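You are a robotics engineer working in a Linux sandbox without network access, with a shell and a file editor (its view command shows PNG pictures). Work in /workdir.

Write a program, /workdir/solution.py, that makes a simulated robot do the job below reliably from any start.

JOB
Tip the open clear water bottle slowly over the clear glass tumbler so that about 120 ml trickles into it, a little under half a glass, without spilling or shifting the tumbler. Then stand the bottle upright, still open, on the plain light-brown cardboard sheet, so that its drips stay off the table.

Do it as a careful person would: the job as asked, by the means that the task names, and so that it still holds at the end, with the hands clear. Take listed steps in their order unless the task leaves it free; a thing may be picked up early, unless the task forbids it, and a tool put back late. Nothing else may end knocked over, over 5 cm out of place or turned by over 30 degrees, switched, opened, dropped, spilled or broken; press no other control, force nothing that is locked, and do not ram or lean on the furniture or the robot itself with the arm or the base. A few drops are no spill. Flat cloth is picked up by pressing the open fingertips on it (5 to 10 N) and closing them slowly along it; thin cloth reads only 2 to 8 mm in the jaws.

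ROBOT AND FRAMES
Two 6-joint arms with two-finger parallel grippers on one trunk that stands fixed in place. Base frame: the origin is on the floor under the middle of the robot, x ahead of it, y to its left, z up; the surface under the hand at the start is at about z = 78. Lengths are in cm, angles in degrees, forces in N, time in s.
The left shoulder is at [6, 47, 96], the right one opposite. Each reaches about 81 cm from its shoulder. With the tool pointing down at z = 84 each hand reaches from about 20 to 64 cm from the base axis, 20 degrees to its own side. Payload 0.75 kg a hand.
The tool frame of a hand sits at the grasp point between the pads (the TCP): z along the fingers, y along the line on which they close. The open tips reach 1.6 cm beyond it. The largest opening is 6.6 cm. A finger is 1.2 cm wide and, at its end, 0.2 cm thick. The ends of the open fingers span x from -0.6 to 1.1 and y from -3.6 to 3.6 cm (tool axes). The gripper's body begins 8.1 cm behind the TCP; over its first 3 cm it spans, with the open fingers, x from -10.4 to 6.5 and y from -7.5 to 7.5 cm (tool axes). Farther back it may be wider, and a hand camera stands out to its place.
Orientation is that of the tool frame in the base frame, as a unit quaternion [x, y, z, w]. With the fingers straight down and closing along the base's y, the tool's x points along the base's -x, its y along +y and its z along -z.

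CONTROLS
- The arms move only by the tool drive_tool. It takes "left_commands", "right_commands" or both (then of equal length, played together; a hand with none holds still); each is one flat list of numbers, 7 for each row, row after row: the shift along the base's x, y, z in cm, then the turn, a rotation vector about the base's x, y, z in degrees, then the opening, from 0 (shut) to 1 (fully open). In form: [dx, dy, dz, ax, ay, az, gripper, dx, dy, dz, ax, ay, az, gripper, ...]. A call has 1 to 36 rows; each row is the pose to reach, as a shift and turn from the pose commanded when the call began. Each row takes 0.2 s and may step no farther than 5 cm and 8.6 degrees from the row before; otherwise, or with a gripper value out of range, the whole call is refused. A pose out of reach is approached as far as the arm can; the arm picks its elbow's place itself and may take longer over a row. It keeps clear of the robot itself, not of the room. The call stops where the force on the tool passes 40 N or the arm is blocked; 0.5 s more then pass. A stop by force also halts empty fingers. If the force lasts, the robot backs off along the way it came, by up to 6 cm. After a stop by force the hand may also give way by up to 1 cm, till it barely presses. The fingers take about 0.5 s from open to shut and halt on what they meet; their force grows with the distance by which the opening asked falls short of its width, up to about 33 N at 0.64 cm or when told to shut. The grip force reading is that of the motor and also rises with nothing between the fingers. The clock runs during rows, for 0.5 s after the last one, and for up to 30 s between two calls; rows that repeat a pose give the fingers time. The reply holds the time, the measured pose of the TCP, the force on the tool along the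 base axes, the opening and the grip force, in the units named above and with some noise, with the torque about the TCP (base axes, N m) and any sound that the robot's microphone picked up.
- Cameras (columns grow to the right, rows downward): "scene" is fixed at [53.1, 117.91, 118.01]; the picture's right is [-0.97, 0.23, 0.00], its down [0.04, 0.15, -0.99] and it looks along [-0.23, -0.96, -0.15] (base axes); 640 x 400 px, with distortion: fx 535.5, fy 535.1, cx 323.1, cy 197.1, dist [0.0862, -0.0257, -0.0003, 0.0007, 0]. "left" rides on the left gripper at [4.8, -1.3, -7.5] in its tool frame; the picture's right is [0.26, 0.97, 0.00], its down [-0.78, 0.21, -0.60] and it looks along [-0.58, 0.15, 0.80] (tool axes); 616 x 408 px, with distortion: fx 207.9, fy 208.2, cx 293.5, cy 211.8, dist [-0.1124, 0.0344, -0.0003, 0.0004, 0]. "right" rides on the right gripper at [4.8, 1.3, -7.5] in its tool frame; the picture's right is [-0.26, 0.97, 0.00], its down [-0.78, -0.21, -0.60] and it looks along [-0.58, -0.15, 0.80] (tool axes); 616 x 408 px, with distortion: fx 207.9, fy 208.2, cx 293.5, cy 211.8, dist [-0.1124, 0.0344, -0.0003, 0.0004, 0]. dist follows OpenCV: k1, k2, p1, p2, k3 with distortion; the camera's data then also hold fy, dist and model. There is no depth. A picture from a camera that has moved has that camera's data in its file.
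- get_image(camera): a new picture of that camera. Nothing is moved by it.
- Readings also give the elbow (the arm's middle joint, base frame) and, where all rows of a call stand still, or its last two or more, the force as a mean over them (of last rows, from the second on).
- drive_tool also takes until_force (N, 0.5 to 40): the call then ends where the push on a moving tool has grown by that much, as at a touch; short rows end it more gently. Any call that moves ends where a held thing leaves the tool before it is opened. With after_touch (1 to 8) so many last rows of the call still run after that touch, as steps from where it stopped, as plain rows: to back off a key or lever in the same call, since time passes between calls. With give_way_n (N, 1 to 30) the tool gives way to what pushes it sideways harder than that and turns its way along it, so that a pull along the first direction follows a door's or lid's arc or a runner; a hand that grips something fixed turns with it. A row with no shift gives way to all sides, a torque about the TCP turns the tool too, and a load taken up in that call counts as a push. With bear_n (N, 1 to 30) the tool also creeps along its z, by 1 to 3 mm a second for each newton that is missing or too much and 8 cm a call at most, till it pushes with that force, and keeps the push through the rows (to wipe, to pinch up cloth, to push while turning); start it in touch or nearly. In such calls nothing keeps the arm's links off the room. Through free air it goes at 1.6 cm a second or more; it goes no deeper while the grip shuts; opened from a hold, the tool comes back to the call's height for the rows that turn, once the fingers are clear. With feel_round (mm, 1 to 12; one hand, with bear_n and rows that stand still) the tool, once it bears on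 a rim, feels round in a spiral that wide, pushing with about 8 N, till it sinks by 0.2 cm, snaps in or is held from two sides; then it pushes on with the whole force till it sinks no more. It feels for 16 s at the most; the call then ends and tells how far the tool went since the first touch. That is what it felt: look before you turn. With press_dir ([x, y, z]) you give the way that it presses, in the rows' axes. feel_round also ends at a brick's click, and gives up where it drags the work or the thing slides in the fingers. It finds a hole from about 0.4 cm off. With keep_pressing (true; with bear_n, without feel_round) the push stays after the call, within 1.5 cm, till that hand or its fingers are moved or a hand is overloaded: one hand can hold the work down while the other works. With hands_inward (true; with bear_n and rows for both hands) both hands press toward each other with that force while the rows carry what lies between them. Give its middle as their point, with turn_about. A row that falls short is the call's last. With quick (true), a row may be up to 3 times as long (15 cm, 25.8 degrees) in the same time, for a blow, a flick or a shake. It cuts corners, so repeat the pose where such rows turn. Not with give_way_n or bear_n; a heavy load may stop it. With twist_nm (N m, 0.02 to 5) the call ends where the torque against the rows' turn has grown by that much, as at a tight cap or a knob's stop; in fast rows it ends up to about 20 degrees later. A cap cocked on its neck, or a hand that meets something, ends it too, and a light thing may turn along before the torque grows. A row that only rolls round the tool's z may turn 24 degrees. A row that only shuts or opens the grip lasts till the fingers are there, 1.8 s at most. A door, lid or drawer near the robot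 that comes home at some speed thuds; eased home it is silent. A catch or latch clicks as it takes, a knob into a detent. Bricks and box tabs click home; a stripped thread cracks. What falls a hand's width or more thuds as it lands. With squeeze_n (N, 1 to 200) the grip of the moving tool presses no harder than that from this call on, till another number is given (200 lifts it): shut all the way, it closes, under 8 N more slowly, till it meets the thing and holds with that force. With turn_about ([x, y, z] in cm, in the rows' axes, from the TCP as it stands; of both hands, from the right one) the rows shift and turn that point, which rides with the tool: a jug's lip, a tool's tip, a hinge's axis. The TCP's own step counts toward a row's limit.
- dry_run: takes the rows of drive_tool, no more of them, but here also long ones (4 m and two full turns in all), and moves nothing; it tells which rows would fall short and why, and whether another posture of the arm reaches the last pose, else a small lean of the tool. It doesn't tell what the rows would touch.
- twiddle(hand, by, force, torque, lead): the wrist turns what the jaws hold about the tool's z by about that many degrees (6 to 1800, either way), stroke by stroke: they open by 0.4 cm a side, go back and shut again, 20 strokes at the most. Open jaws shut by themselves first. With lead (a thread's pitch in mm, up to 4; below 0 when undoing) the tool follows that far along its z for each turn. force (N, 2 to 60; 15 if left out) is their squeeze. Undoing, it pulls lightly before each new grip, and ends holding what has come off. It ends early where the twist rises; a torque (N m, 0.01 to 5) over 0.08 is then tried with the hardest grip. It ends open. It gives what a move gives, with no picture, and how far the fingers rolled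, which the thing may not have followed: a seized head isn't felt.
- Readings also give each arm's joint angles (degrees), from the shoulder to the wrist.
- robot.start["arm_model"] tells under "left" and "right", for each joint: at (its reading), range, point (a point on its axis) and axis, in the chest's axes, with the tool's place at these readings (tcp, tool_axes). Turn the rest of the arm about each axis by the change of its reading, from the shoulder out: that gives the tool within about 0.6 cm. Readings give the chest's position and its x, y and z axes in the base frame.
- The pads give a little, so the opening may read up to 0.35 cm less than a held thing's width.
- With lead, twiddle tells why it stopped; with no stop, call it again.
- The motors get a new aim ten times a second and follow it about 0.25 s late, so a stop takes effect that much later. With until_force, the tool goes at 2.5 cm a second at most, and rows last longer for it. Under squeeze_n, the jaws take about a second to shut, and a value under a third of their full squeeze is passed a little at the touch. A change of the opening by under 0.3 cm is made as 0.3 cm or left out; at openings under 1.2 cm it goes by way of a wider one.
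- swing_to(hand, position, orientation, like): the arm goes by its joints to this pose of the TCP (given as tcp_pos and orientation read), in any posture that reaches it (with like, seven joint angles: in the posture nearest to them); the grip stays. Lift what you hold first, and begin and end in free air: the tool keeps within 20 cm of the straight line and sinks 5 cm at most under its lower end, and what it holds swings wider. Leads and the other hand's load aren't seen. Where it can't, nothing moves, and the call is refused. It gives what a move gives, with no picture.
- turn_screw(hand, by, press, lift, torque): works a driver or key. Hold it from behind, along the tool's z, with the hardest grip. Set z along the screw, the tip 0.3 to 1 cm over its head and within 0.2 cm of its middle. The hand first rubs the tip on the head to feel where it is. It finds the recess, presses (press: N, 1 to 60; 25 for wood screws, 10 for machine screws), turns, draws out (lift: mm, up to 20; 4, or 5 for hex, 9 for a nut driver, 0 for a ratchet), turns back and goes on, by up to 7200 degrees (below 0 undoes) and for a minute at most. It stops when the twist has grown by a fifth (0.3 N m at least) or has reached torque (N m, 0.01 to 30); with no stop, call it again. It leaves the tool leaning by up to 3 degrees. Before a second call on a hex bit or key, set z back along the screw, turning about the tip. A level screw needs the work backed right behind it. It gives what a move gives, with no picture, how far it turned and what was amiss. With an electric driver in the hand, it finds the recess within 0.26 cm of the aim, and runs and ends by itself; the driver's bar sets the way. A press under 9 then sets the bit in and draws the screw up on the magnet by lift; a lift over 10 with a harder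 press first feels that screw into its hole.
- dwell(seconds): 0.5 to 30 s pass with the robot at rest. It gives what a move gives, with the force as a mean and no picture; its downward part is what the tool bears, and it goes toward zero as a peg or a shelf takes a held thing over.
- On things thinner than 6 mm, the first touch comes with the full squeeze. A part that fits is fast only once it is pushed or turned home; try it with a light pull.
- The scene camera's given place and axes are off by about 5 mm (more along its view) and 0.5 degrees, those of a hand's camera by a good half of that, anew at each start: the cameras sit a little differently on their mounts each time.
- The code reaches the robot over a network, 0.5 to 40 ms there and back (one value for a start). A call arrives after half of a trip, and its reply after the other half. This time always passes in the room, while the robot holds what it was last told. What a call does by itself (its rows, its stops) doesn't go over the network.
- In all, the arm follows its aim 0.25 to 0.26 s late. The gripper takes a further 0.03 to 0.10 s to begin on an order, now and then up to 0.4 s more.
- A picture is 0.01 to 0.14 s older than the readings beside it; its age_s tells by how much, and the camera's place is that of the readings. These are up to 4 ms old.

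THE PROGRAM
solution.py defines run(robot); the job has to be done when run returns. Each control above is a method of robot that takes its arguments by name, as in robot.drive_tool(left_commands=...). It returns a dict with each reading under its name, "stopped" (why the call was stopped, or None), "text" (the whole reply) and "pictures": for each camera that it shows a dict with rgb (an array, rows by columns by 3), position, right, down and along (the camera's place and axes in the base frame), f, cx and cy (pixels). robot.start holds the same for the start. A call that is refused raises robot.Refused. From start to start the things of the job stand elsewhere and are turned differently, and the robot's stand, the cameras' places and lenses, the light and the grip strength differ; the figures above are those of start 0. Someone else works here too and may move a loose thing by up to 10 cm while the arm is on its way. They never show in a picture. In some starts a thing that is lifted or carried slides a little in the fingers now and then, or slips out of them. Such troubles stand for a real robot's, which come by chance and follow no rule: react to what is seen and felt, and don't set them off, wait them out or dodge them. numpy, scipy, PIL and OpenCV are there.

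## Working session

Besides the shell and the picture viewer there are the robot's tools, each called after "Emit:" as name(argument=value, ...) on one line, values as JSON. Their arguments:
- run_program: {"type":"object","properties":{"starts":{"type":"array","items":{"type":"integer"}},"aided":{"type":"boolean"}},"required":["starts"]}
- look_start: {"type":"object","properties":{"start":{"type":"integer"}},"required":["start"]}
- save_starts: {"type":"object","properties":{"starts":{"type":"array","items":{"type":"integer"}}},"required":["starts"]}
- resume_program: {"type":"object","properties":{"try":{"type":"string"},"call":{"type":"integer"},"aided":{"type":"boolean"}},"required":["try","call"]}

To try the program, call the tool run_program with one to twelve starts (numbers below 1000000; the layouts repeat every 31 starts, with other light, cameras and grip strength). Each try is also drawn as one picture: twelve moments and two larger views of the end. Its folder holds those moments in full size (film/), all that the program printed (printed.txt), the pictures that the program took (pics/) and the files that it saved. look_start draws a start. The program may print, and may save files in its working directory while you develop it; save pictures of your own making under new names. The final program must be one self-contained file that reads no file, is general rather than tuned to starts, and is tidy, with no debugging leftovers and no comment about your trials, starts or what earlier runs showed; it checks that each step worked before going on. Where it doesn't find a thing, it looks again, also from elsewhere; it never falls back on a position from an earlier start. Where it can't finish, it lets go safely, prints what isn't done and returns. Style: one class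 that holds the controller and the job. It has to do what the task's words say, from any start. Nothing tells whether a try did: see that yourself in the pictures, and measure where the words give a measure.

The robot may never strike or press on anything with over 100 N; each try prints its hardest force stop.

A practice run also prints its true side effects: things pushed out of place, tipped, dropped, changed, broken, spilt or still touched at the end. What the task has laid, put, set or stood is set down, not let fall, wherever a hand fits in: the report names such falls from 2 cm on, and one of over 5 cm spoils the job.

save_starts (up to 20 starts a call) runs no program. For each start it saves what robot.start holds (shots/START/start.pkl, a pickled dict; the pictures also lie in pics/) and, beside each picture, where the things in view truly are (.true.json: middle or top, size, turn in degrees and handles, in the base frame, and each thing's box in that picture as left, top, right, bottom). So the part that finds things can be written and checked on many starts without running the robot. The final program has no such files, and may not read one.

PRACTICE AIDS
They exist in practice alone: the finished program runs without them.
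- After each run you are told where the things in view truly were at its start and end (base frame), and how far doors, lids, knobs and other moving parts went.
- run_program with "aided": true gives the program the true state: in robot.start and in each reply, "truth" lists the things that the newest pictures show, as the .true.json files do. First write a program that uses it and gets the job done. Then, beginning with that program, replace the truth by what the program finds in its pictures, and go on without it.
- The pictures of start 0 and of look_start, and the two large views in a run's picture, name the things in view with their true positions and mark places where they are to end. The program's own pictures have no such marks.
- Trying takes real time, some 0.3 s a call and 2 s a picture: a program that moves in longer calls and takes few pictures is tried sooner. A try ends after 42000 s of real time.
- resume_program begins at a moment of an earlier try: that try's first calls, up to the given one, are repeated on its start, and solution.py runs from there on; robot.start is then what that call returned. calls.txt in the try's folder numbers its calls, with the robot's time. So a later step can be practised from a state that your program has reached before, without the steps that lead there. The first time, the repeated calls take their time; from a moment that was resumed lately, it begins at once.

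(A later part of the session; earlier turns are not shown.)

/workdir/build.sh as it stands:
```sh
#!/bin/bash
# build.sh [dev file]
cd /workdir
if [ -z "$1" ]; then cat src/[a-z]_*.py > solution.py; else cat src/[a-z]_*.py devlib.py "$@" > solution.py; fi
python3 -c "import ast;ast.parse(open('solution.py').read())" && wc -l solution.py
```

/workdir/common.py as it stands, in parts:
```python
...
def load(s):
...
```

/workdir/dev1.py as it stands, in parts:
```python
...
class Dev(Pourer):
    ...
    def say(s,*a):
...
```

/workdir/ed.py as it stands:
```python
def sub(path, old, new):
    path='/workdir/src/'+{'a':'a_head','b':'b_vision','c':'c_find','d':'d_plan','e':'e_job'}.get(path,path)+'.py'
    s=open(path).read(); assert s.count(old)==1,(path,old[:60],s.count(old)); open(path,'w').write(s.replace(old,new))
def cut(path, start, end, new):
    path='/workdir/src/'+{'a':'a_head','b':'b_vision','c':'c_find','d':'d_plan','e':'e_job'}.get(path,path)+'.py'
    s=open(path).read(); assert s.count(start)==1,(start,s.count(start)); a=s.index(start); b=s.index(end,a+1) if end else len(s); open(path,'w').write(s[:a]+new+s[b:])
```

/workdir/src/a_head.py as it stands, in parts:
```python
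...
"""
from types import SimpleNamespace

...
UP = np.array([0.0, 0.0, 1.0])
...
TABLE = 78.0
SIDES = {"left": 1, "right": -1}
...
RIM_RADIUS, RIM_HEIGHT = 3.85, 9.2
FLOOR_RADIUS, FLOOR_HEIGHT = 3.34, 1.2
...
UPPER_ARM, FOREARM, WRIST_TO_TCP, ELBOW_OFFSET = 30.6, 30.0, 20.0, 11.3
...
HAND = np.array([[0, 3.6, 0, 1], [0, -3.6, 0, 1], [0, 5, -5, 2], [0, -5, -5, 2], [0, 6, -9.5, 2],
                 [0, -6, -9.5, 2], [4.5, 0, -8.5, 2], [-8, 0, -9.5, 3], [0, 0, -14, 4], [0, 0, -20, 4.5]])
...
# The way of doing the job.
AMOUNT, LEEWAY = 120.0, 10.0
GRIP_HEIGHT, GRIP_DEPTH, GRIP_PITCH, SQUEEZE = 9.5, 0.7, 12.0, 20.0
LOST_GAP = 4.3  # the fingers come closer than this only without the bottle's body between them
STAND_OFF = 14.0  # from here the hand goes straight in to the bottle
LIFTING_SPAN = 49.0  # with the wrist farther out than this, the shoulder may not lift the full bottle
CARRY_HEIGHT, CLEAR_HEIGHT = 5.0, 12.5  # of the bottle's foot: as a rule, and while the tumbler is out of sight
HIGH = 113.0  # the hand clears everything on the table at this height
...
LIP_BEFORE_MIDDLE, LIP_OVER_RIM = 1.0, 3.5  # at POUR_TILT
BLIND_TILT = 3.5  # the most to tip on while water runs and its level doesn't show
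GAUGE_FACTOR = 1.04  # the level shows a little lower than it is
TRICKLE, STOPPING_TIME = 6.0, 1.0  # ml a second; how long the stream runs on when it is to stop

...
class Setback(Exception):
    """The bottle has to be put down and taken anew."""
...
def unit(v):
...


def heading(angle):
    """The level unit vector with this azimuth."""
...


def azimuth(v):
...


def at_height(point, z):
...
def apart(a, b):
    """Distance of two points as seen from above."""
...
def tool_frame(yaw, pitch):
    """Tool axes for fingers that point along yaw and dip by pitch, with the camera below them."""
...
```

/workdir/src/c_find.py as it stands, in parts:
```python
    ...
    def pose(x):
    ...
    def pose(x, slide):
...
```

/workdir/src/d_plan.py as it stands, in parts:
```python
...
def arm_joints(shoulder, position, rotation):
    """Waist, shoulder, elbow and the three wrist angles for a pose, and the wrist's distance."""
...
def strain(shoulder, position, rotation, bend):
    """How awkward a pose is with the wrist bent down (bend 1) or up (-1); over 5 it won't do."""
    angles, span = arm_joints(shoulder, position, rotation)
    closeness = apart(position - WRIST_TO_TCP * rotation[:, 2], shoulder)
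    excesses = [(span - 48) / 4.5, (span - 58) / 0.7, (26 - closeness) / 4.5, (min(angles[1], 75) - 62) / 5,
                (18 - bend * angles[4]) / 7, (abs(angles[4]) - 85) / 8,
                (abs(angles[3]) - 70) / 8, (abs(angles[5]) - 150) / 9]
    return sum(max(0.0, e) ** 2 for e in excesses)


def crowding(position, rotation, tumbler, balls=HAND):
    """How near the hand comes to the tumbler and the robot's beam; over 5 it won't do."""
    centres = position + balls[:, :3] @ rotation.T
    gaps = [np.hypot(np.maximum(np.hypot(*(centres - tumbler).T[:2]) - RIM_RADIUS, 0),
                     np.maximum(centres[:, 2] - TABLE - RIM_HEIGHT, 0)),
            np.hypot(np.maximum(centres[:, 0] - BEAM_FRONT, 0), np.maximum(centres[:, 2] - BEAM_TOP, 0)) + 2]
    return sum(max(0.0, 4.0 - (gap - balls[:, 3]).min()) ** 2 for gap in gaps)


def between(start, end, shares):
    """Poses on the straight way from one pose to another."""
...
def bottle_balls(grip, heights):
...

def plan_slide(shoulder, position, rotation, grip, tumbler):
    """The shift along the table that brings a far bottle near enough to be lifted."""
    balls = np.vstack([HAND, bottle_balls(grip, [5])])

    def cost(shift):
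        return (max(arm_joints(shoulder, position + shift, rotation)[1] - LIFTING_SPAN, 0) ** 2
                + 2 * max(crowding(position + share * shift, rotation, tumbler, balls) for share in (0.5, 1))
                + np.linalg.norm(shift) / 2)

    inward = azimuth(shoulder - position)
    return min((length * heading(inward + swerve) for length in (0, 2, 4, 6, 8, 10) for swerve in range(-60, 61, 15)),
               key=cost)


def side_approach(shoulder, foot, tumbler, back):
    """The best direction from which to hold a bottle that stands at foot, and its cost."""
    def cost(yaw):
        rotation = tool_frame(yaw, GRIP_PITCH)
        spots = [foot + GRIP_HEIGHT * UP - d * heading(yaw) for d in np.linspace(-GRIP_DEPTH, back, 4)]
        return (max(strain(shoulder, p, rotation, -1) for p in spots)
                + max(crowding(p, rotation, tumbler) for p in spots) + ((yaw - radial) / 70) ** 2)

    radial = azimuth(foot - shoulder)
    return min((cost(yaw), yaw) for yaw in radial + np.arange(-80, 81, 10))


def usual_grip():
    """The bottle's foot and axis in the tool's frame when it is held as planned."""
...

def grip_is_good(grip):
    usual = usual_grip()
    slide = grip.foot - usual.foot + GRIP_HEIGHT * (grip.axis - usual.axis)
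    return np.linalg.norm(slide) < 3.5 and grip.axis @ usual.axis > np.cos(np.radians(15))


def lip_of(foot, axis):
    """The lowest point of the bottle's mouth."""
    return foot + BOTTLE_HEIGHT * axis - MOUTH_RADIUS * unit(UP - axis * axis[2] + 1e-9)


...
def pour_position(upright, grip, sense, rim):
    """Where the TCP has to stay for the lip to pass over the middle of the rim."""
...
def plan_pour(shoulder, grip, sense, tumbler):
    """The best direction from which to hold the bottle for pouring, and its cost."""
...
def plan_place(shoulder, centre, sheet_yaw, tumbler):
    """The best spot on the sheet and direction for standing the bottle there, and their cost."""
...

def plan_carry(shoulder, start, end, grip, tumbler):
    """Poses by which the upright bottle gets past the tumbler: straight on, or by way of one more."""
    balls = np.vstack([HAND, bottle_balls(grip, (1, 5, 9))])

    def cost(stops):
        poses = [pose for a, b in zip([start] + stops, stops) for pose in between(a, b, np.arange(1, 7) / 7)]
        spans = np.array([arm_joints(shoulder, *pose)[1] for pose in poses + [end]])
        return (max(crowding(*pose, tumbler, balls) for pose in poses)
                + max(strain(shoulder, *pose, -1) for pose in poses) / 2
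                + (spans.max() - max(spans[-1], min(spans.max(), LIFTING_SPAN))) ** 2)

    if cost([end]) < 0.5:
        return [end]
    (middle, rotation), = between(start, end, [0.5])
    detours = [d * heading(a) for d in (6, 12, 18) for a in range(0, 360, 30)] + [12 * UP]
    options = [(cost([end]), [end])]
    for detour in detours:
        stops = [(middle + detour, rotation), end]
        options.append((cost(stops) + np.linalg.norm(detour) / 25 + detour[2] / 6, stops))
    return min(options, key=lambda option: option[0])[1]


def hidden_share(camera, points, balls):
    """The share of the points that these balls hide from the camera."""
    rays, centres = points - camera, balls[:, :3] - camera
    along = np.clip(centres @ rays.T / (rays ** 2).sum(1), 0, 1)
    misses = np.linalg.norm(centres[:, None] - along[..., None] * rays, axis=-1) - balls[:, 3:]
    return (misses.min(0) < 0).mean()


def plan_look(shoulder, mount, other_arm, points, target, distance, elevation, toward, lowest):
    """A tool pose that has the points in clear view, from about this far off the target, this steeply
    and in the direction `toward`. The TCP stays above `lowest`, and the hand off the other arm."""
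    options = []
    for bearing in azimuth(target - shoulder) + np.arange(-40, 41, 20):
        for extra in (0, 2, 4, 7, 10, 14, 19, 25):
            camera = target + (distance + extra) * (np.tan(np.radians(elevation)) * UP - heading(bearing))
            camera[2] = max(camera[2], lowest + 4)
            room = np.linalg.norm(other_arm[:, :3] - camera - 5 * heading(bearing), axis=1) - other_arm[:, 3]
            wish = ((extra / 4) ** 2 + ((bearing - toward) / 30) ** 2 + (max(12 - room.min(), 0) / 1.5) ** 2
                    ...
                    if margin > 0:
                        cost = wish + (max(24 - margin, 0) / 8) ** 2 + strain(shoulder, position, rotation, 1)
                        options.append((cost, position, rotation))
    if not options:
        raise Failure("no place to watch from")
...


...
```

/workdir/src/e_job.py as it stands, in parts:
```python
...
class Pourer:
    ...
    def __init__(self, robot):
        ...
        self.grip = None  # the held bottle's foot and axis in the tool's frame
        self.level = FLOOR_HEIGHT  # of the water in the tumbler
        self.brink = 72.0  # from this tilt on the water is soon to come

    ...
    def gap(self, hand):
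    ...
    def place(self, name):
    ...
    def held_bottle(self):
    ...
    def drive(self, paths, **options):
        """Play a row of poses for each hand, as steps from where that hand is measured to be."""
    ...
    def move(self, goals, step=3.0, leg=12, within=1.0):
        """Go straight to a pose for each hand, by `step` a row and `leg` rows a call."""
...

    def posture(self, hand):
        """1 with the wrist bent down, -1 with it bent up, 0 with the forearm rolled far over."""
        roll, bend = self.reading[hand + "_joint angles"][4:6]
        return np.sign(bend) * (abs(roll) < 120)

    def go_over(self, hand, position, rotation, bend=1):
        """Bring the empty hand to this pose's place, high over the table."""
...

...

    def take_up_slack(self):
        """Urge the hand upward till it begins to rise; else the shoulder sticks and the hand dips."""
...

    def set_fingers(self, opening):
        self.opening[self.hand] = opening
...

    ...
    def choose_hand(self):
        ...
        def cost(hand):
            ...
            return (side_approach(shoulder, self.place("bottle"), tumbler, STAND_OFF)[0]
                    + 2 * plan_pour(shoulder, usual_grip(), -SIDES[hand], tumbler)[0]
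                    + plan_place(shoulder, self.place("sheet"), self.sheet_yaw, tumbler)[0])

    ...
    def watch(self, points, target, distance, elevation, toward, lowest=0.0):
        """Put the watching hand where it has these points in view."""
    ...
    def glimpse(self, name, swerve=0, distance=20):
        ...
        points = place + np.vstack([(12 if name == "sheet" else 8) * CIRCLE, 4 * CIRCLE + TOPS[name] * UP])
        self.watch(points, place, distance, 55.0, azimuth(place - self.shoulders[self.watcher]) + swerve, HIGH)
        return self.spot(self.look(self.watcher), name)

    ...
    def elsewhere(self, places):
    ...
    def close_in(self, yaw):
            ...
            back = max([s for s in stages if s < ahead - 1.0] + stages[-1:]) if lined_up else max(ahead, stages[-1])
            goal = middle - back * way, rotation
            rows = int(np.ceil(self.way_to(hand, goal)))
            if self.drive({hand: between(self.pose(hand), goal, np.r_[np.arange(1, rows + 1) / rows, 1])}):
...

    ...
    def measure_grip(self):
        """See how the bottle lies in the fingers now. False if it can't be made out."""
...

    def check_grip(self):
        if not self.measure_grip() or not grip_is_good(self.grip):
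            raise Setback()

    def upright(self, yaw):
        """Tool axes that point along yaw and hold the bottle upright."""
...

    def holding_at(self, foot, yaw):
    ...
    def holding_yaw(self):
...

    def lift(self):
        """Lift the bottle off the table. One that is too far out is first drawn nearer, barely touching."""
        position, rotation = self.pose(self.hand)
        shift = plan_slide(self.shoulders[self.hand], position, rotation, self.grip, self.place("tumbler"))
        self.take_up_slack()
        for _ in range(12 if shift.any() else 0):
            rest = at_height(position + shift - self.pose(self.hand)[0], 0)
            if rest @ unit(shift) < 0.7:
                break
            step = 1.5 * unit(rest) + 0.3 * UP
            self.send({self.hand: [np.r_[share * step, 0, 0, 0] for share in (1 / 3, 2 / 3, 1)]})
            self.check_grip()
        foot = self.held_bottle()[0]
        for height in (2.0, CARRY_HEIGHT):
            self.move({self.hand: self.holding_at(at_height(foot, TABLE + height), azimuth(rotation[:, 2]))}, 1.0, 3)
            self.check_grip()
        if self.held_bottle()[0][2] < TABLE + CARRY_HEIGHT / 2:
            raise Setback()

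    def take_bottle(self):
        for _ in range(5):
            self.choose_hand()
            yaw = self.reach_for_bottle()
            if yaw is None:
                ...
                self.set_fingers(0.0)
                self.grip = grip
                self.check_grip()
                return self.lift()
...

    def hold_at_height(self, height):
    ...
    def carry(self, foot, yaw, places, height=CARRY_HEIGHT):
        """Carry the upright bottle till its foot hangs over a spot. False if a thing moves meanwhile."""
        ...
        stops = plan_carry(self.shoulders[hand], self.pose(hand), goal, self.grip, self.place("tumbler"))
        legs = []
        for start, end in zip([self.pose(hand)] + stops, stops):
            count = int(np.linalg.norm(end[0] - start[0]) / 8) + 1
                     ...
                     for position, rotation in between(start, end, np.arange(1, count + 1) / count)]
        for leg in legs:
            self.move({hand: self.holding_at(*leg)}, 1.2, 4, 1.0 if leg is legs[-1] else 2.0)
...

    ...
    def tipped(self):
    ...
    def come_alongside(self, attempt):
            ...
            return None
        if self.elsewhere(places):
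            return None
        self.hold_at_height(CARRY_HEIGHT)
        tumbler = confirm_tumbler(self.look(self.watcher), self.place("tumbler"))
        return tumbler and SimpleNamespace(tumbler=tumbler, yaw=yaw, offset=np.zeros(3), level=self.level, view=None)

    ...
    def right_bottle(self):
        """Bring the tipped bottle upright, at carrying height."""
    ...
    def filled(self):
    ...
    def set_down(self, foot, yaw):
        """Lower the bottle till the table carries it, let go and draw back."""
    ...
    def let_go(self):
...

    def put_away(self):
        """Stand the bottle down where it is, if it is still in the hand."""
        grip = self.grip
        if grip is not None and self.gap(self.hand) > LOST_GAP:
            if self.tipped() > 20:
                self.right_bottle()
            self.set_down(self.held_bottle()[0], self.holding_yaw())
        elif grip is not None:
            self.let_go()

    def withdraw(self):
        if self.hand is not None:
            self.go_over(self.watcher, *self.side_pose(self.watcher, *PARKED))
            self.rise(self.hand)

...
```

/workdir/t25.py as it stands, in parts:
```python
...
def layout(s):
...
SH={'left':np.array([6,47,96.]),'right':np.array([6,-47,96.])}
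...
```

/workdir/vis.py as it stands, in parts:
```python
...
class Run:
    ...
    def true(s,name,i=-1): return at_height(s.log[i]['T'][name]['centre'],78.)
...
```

```bash
cd /workdir && python3 - <<'E'
from ed import *
sub('a','BLIND_TILT = 3.5','BLIND_TILT = 5.5')
sub('a','TRICKLE, STOPPING_TIME = 6.0, 1.0','TRICKLE, STOPPING_TIME = 6.0, 0.3')
sub('a','AMOUNT, LEEWAY = 120.0, 10.0','AMOUNT, LEEWAY = 120.0, 14.0')
sub('a','''LIFTING_SPAN = 49.0  # with the wrist farther out than this, the shoulder may not lift the full bottle
''','''LIFTING_SPAN = 49.0  # with the wrist much farther out than this, the shoulder cannot lift the full bottle
BEARING = 11.0  # N: the downward reading at which the hand takes over most of the bottle's weight
''')
sub('d','(span - 58) / 0.7','(span - 56.5) / 0.5')
sub('d','''    return sum(max(0.0, 4.0 - (gap - balls[:, 3]).min()) ** 2 for gap in gaps)
''','''    gaps = np.array([(gap - balls[:, 3]).min() for gap in gaps])
    return (np.maximum(4 - gaps, 0) ** 2 + 100 * np.maximum(1 - gaps, 0) ** 2).sum()
''')
cut('d','def plan_slide','def side_approach','''def plan_slide(shoulder, position, rotation, grip, tumbler):
    """The shift along the table that brings a far bottle near enough to be lifted."""
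    balls = np.vstack([HAND, bottle_balls(grip, [5])])

    def cost(shift):
        return (max(arm_joints(shoulder, position + shift, rotation)[1] - LIFTING_SPAN, 0) ** 2
                + 2 * max(crowding(position + share * shift, rotation, tumbler, balls) for share in (0.5, 1))
                + np.linalg.norm(shift) / 2 + 3 * shift.any())

    inward = azimuth(shoulder - position)
    shifts = [length * heading(inward + swerve) for length in range(0, 11, 2) for swerve in range(-60, 61, 15)]
    return min(shifts, key=cost)


''')
cut('d','def grip_is_good','def lip_of','''def grip_is_good(grip):
    """Whether the bottle lies in the fingers nearly enough as planned to be tipped."""
    usual = usual_grip()
    slide = grip.foot - usual.foot + GRIP_HEIGHT * (grip.axis - usual.axis)
    return np.linalg.norm(slide) < 3.0 and grip.axis @ usual.axis > np.cos(np.radians(7.5))


''')
cut('d','def plan_carry','def hidden_share','''def waypoints(stops, spacing):
    """Poses at about this spacing on the way from the first stop through the others."""
    poses = []
    for start, end in zip(stops, stops[1:]):
        count = int(np.linalg.norm(end[0] - start[0]) / spacing) + 1
        poses += between(start, end, np.arange(1, count + 1) / count)
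    return poses


def plan_carry(shoulder, start, end, grip, tumbler):
    """Stops by which the upright bottle gets past the tumbler: straight on, round it or over it."""
    balls = np.vstack([HAND, bottle_balls(grip, (0, 4, 8))])

    def cost(stops):
        poses = waypoints(stops, 3.0)
        spans = [arm_joints(shoulder, *pose)[1] for pose in poses]
        return (max(crowding(*pose, tumbler, balls) for pose in poses)
                + max(strain(shoulder, *pose, -1) for pose in poses) / 2
                + max(max(spans) - max(spans[-1], LIFTING_SPAN), 0) ** 2 + len(poses) / 8 + len(stops) / 2)

    def round_by(point):
        share = apart(start[0], point) / (apart(start[0], point) + apart(point, end[0]))
        position, rotation = between(start, end, [share])[0]
        return [start, (at_height(point, position[2]), rotation), end]

    high = TABLE + CLEAR_HEIGHT + 2 - (start[1] @ grip.foot)[2]
    over = [start, (at_height(start[0], high), start[1]), (at_height(end[0], high), end[1]), end]
    rounds = [round_by(tumbler + radius * heading(angle)) for radius in (13, 18) for angle in range(0, 360, 30)]
    return min([[start, end], over] + rounds, key=cost)


''')
sub('d','''                        cost = wish + (max(24 - margin, 0) / 8) ** 2 + strain(shoulder, position, rotation, 1)
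                        options.append((cost, position, rotation))
''','''                        effort = max(strain(shoulder, at_height(position, z), rotation, 1)
                                     for z in (position[2], max(position[2], HIGH)))
                        options.append((wish + effort + (max(24 - margin, 0) / 8) ** 2, position, rotation))
''')
sub('e','''self.watch(points, place, distance, 55.0, azimuth''','''self.watch(points, place, distance, 0.0, azimuth''')
cut('e','    def posture(','    def go_over(','''    def posture(self, hand):
        """1 with the wrist bent down, -1 with it bent up, 0 with the elbow or the forearm turned over."""
        elbow, roll, bend = self.reading[hand + "_joint angles"][3:6]
        return np.sign(bend) * (elbow > ELBOW_OFFSET + 3 and abs(roll) < 120)

''')
cut('e','    def take_up_slack','    def set_fingers','''    def nudge(self, goal, rows, **options):
        """One short call toward a pose, with the hand that pours."""
        path = between(self.pose(self.hand), goal, np.arange(1, rows + 1) / rows)
        return self.drive({self.hand: path}, **options)

    def bearing(self):
        return -self.reading[self.hand + "_wrist_force"][2]

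    def take_up_slack(self):
        """Urge the hand upward till it is about to rise; else the shoulder sticks and the hand dips."""
        start, rotation = self.pose(self.hand)
        for _ in range(5):
            self.nudge((at_height(start, self.pose(self.hand)[0][2] + 1), rotation), 2)
            if self.pose(self.hand)[0][2] > start[2] + 0.3 or self.bearing() > BEARING:
                break

''')
cut('e','    def check_grip','    def upright(','''    def check_grip(self):
        if not self.measure_grip():
            raise Setback()

''')
cut('e','    def lift(self)','    def take_bottle','''    def lift(self):
        """Lift the bottle off the table. One that is too far out is first drawn nearer, barely touching."""
        start, rotation = self.pose(self.hand)
        shift = plan_slide(self.shoulders[self.hand], start, rotation, self.grip, self.place("tumbler"))
        self.take_up_slack()
        for _ in range(12 if shift.any() else 0):
            position = self.pose(self.hand)[0]
            rest = at_height(start + shift - position, 0)
            if rest @ unit(shift) < 0.7 or not grip_is_good(self.grip):
                break
            lighten = np.clip((BEARING - self.bearing()) / 6, -0.3, 0.8)
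            self.nudge((position + 1.5 * unit(rest) + lighten * UP, rotation), 3)
            self.check_grip()
        self.stand = self.held_bottle()[0], azimuth(rotation[:, 2])
        for height in (2.0, CARRY_HEIGHT):
            if not grip_is_good(self.grip):
                raise Setback()
            self.move({self.hand: self.holding_at(at_height(self.stand[0], TABLE + height), self.stand[1])}, 1.0, 3)
            self.check_grip()
        if self.held_bottle()[0][2] < TABLE + CARRY_HEIGHT / 2:
            raise Setback()

''')
sub('e','''                self.grip = grip
                self.check_grip()''','''                self.grip, self.stand = grip, None
                self.check_grip()''')
sub('e','''        self.level = FLOOR_HEIGHT  #''','''        self.stand = None  # the spot from which it was lifted, and the hand's direction there
        self.level = FLOOR_HEIGHT  #''')
cut('e','''        legs = []
''','''        for leg in legs:''','''        legs = [(position + rotation @ self.grip.foot, azimuth(rotation[:, 2]))
                for position, rotation in waypoints(stops, 8.0)]
''')
sub('e','''        if self.elsewhere(places):
            return None
        self.hold_at_height(CARRY_HEIGHT)''','''        if self.elsewhere(places):
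            return None
        if not grip_is_good(self.grip):
            raise Setback()
        self.hold_at_height(CARRY_HEIGHT)''')
cut('e','    def put_away','    def withdraw','''    def put_away(self):
        """If the bottle is still in the hand, stand it where it stood, or else where it is."""
        if self.grip is not None and self.gap(self.hand) > LOST_GAP:
            with suppress(Setback, Failure):
                if self.tipped() > 20:
                    self.right_bottle()
                if self.stand and apart(self.stand[0], self.held_bottle()[0]) > 2.5:
                    self.carry(*self.stand, {})
            with suppress(Setback):
                self.set_down(self.held_bottle()[0], self.holding_yaw())
        if self.grip is not None:
            self.let_go()

''')
sub('a','from types import','from contextlib import suppress\nfrom types import')
sub('e','''                    + 2 * plan_pour(shoulder, usual_grip(), -SIDES[hand], tumbler)[0]
''','''                    + 2 * plan_pour(shoulder, usual_grip(), -SIDES[hand], tumbler)[0] * (not self.filled())
''')
sub('e','''            goal = middle - back * way, rotation
            rows''','''            goal = middle - back * way, rotation
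            rows''')
E
cat t25.py; cat > t33.py <<'E'
from vis import *
import time,json
for k in range(31):
    T={}
    for f in glob.glob(f'shots/{k}/pics/*.true.json')+glob.glob(f'shots/{k}/*.true.json'):
        j=json.load(open(f))
        for t in (j['things'] if isinstance(j,dict) else j): T[t['name']]=t
    print(k,[n for n in ('water bottle','tumbler','packing board') if n not in T],end=' ')
E
python3 t33.py
```

```text
from vis import *
def layout(s):
    T={}
    for f in glob.glob(f'/workdir/shots/{s}/**/*.true.json',recursive=True):
        t=json.load(open(f)); t=t['things'] if isinstance(t,dict) else t
        for th in t: T[th['name']]=th
    return T
SH={'left':np.array([6,47,96.]),'right':np.array([6,-47,96.])}
if __name__=='__main__':
  for s in range(31):
    T=layout(s)
    try: b,t,p=[at_height(T[n]['centre'],78) for n in ('water bottle','tumbler','packing board')]
    except KeyError as e: print(s,'missing',e); continue
    yaw=[v for k,v in T['packing board'].items() if 'turn' in k or 'yaw' in k][0]
    o=f'{s:2d} b{b[:2].round()} t{t[:2].round()} s{p[:2].round()}'
    for h in SIDES:
        c1,y1=side_approach(SH[h],b,t,STAND_OFF); s1=arm_joints(SH[h],b+9.5*UP,tool_frame(y1,12))[1]
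        c2,y2=plan_pour(SH[h],usual_grip(),-SIDES[h],t); up=tool_frame(y2,12); s2=arm_joints(SH[h],pour_position(up,usual_grip(),-SIDES[h],t+9.2*UP),up)[1]
        c3,sp,y3=plan_place(SH[h],p,yaw,t); s3=arm_joints(SH[h],sp+9.5*UP,tool_frame(y3,12))[1]
        o+=f' | {h[0]} {s1:.0f} {s2:.0f} {s3:.0f} c {c1:4.1f} {c2:4.1f} {c3:4.1f}'
    print(o)
0 [] 1 [] 2 [] 3 [] 4 [] 5 [] 6 [] 7 [] 8 [] 9 [] 10 [] 11 [] 12 [] 13 [] 14 [] 15 [] 16 [] 17 [] 18 [] 19 [] 20 [] 21 [] 22 [] 23 [] 24 [] 25 [] 26 [] 27 [] 28 [] 29 [] 30 [] 
```

```bash
cd /workdir && cat > t33.py <<'E'
from t25 import *
import time
def mingap(poses,t,g):
    balls=np.vstack([HAND,bottle_balls(g,(0,4,8))]); m=99
    for p,R in poses:
        c=p+balls[:,:3]@R.T; m=min(m,(np.hypot(np.maximum(np.hypot(*(c-t).T[:2])-RIM_RADIUS,0),np.maximum(c[:,2]-TABLE-RIM_HEIGHT,0))-balls[:,3]).min())
    return m
def plan(b,t,p,yaw,carry=True):
    g=usual_grip(); C={h:(side_approach(SH[h],b,t,STAND_OFF),plan_pour(SH[h],g,-SIDES[h],t),plan_place(SH[h],p,yaw,t)) for h in SIDES}
    h=min(C,key=lambda h:C[h][0][0]+2*C[h][1][0]+C[h][2][0]); (c1,y1),(c2,y2),(c3,sp,y3)=C[h]
    hold=lambda f,y:(at_height(f,78+5)-tool_frame(y,12)@g.foot,tool_frame(y,12))
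    A=hold(b,y1); s1=arm_joints(SH[h],A[0]-5*UP,A[1])[1]; sl=plan_slide(SH[h],A[0]-5*UP,A[1],g,t); A=(A[0]+sl,A[1])
    up=tool_frame(y2,12); B=hold(pour_position(up,g,-SIDES[h],t+9.2*UP)+up@g.foot,y2); Cc=hold(sp,y3)
    o=f'{h[0]} c {c1:.0f} {c2:.0f} {c3:.0f} span {s1:.0f} sl{np.linalg.norm(sl):.0f} {arm_joints(SH[h],*B)[1]:.0f} {arm_joints(SH[h],*Cc)[1]:.0f}'
    for s,e in ((A,B),(B,Cc)) if carry else ():
        st=plan_carry(SH[h],s,e,g,t); w=waypoints(st,1.); o+=f' | {"-,round,over".split(",")[len(st)-2]} gap {mingap(w,t,g):.1f} sp {max(arm_joints(SH[h],*q)[1] for q in w):.0f}'
    return o,(c1,c2,c3)
if __name__=='__main__':
  for s in range(31):
    T=layout(s); b,t,p=[at_height(T[n]['centre'],78) for n in ('water bottle','tumbler','packing board')]
    yaw=[v for k,v in T['packing board'].items() if 'turn' in k or 'yaw' in k][0]; t0=time.time()
    print(s,plan(b,t,p,yaw)[0])
  print(time.time()-t0)
E
python3 t33.py
```

```text
0 l c 4 0 3 span 40 sl0 26 54 | round gap 2.9 sp 39 | round gap 4.0 sp 54
1 l c 0 0 5 span 48 sl0 41 55 | over gap 2.2 sp 49 | round gap 3.1 sp 55
2 r c 8 0 2 span 56 sl8 49 25 | - gap 5.4 sp 49 | - gap 5.7 sp 48
3 r c 0 0 3 span 43 sl0 48 25 | - gap 5.4 sp 48 | - gap 5.7 sp 47
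4 l c 0 0 3 span 36 sl0 46 55 | round gap 4.3 sp 46 | round gap 4.3 sp 55
5 l c 1 0 0 span 51 sl2 28 49 | round gap 4.1 sp 49 | round gap 1.7 sp 49
6 r c 0 0 1 span 49 sl0 48 28 | - gap 5.4 sp 48 | - gap 5.7 sp 48
7 r c 0 0 2 span 41 sl0 47 24 | - gap 5.4 sp 47 | - gap 5.7 sp 46
8 l c 0 0 0 span 40 sl0 43 49 | round gap 3.0 sp 43 | round gap 5.1 sp 49
9 l c 2 0 0 span 54 sl4 48 50 | round gap 2.9 sp 49 | round gap 3.5 sp 50
10 r c 0 0 2 span 40 sl0 50 25 | - gap 5.4 sp 50 | - gap 5.8 sp 49
11 r c 0 0 1 span 38 sl0 49 28 | - gap 5.0 sp 49 | - gap 5.9 sp 48
12 l c 0 0 1 span 37 sl0 49 53 | round gap 4.3 sp 49 | round gap 3.6 sp 53
13 l c 2 0 3 span 38 sl0 30 54 | - gap 5.4 sp 36 | round gap 4.5 sp 54
14 r c 0 0 0 span 47 sl0 48 29 | - gap 5.4 sp 48 | - gap 5.5 sp 47
15 r c 0 0 2 span 40 sl0 49 25 | - gap 5.4 sp 49 | - gap 5.9 sp 48
16 l c 7 0 5 span 52 sl6 41 55 | round gap 2.3 sp 47 | round gap 4.7 sp 55
17 l c 0 0 2 span 35 sl0 39 53 | round gap 4.4 sp 39 | round gap 4.4 sp 53
18 l c 0 0 3 span 50 sl0 44 55 | round gap 1.7 sp 49 | round gap 4.3 sp 55
19 l c 5 0 0 span 43 sl0 27 45 | over gap 4.0 sp 44 | round gap 2.7 sp 45
20 r c 0 0 6 span 46 sl0 44 20 | - gap 5.4 sp 44 | - gap 5.7 sp 43
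21 l c 1 0 5 span 34 sl0 41 55 | round gap 4.3 sp 41 | round gap 2.7 sp 55
22 r c 0 0 1 span 49 sl0 46 26 | - gap 5.4 sp 48 | - gap 5.6 sp 45
23 l c 4 0 0 span 57 sl8 29 49 | round gap 3.9 sp 48 | round gap 2.4 sp 49
24 l c 3 0 0 span 30 sl0 43 50 | round gap 4.5 sp 43 | round gap 4.0 sp 50
25 r c 0 0 0 span 45 sl0 48 31 | - gap 5.4 sp 48 | - gap 5.7 sp 47
26 l c 6 0 4 span 32 sl0 28 53 | over gap 2.1 sp 33 | round gap 2.7 sp 53
27 r c 0 0 7 span 38 sl0 49 20 | - gap 5.4 sp 49 | - gap 5.9 sp 48
28 r c 0 1 0 span 46 sl0 50 29 | - gap 5.4 sp 50 | - gap 5.9 sp 49
29 l c 5 0 2 span 29 sl0 30 52 | round gap 3.0 sp 30 | round gap 2.0 sp 52
30 l c 0 0 6 span 37 sl0 36 55 | round gap 3.3 sp 36 | round gap 3.8 sp 55
0.3242788314819336
```

```bash
cd /workdir && python3 - <<'E'
from ed import *
cut('d','''    def cost(stops):
        poses = waypoints''','def hidden_share','''    def cost(stops):
        poses = waypoints(stops, 2.5)
        spans = [arm_joints(shoulder, *pose)[1] for pose in poses]
        nearness = [crowding(*pose, tumbler, balls, 5.0) for pose in poses]
        return (2 * max(nearness) + sum(nearness) / 2 + max(strain(shoulder, *pose, -1) for pose in poses) / 2
                + max(max(spans) - max(spans[-1], LIFTING_SPAN), 0) ** 2 + len(poses) / 8 + len(stops) / 2)

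    def by_way_of(angles):
        points = [at_height(tumbler + 14 * heading(angle), end[0][2]) for angle in angles]
        lengths = np.cumsum([apart(a, b) for a, b in zip([start[0]] + points, points + [end[0]])])
        rotations = [rotation for _, rotation in between(start, end, lengths / lengths[-1])]
        return [start, *zip(points, rotations), end]

    high = TABLE + CLEAR_HEIGHT + 2 - (start[1] @ grip.foot)[2]
    over = [start, (at_height(start[0], high), start[1]), (at_height(end[0], high), end[1]), end]
    arcs = [[0], [0, 50], [0, -50], [0, 50, 100], [0, -50, -100]]
    rounds = [by_way_of(np.add(first, arc)) for first in range(0, 360, 30) for arc in arcs]
    return min([[start, end], over] + rounds, key=cost)


''')
sub('d','def crowding(position, rotation, tumbler, balls=HAND):','def crowding(position, rotation, tumbler, balls=HAND, room=4.0):')
sub('d','np.maximum(4 - gaps, 0)','np.maximum(room - gaps, 0)')
E
sed -i 's/{"-,round,over".split(",")\[len(st)-2\]}/{len(st)-2}{"^" if st[1][0][2]>97 else ""}/' t33.py; python3 t33.py | grep " l c\|^0\.\|^1\."
```

```text
0 l c 4 0 3 span 40 sl0 26 54 | 2^ gap 5.4 sp 41 | 2^ gap 4.4 sp 55
1 l c 0 0 5 span 48 sl0 41 55 | 3 gap 4.2 sp 47 | 3 gap 5.2 sp 55
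4 l c 0 0 3 span 36 sl0 46 55 | 2 gap 5.4 sp 46 | 2 gap 5.0 sp 55
5 l c 1 0 0 span 51 sl2 28 49 | 2^ gap 4.2 sp 50 | 3 gap 5.4 sp 49
8 l c 0 0 0 span 40 sl0 43 49 | 3 gap 5.4 sp 43 | 2 gap 5.5 sp 49
9 l c 2 0 0 span 54 sl4 48 50 | 2 gap 4.9 sp 49 | 2 gap 5.3 sp 50
12 l c 0 0 1 span 37 sl0 49 53 | 1 gap 4.9 sp 49 | 2 gap 5.6 sp 53
13 l c 2 0 3 span 38 sl0 30 54 | 0 gap 5.4 sp 36 | 2^ gap 4.4 sp 55
16 l c 7 0 5 span 52 sl6 41 55 | 3 gap 4.4 sp 48 | 2 gap 5.3 sp 55
17 l c 0 0 2 span 35 sl0 39 53 | 2 gap 5.3 sp 39 | 2 gap 5.1 sp 53
18 l c 0 0 3 span 50 sl0 44 55 | 3 gap 5.0 sp 49 | 2 gap 5.1 sp 55
19 l c 5 0 0 span 43 sl0 27 45 | 2^ gap 4.0 sp 44 | 3 gap 5.1 sp 45
21 l c 1 0 5 span 34 sl0 41 55 | 2 gap 4.7 sp 41 | 3 gap 5.0 sp 55
23 l c 4 0 0 span 57 sl8 29 49 | 2^ gap 5.0 sp 50 | 3 gap 5.2 sp 49
24 l c 3 0 0 span 30 sl0 43 50 | 1 gap 5.0 sp 43 | 2 gap 4.8 sp 50
26 l c 6 0 4 span 32 sl0 28 53 | 3 gap 5.4 sp 31 | 3 gap 5.3 sp 53
29 l c 5 0 2 span 29 sl0 30 52 | 3 gap 5.4 sp 30 | 3 gap 5.3 sp 52
30 l c 0 0 6 span 37 sl0 36 55 | 3 gap 5.4 sp 36 | 2 gap 4.8 sp 55
0.6677560806274414
```

```bash
cd /workdir && ./build.sh dev1.py && cat > sm.sh <<'E'
#!/bin/bash
# one line of oddities per run
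for d in $(ls -d /workdir/runs/$1_start* | sort -t t -k3 -n); do r=$(basename $d)
echo "$r: $(grep -h 'STOP\|SHORT\|RAISED\|-> False\|close_in -> None\|reach_for_bottle -> None\|come_alongside -> None' $d/say.txt | sed -E 's/^\[([0-9]+) [0-9.]+\]/\1/; s/np.float64//g; s/ gap .*//; s/row [0-9]+ .*(force|blocked).*/\1/; s/[][{}()'"'"':,]//g; s/ move//; s/-> //; s/ +/ /g' | cut -c1-50 | head -${2:-9} | tr '\n' ';')"
done
E
chmod +x sm.sh; ./sm.sh 018
```

```text
1578 solution.py
018_start1: 47 glimpse tumbler False left;
018_start2: 39 STOP right stopped in force;184 SHORT right 0.7 aim;190 SHORT right 1.9 aim;196 SHORT right 2.9 aim;202 SHORT right 2.7 aim;249 trickle False right;256 pour RAISED Setback ;411 SHORT left 2.9 go_over;415 SHORT left 2.8 watch;
018_start5: 63 SHORT right 2.5 go_over;
018_start9: 49 STOP left stopped in force;60 glimpse tumbler False left;239 measure_grip False left;239 carry RAISED Setback ;239 stand_bottle RAISED Setback ;
018_start16: 59 glimpse tumbler False left;238 STOP left stopped in force;
018_start23: 45 STOP left stopped in force;
```

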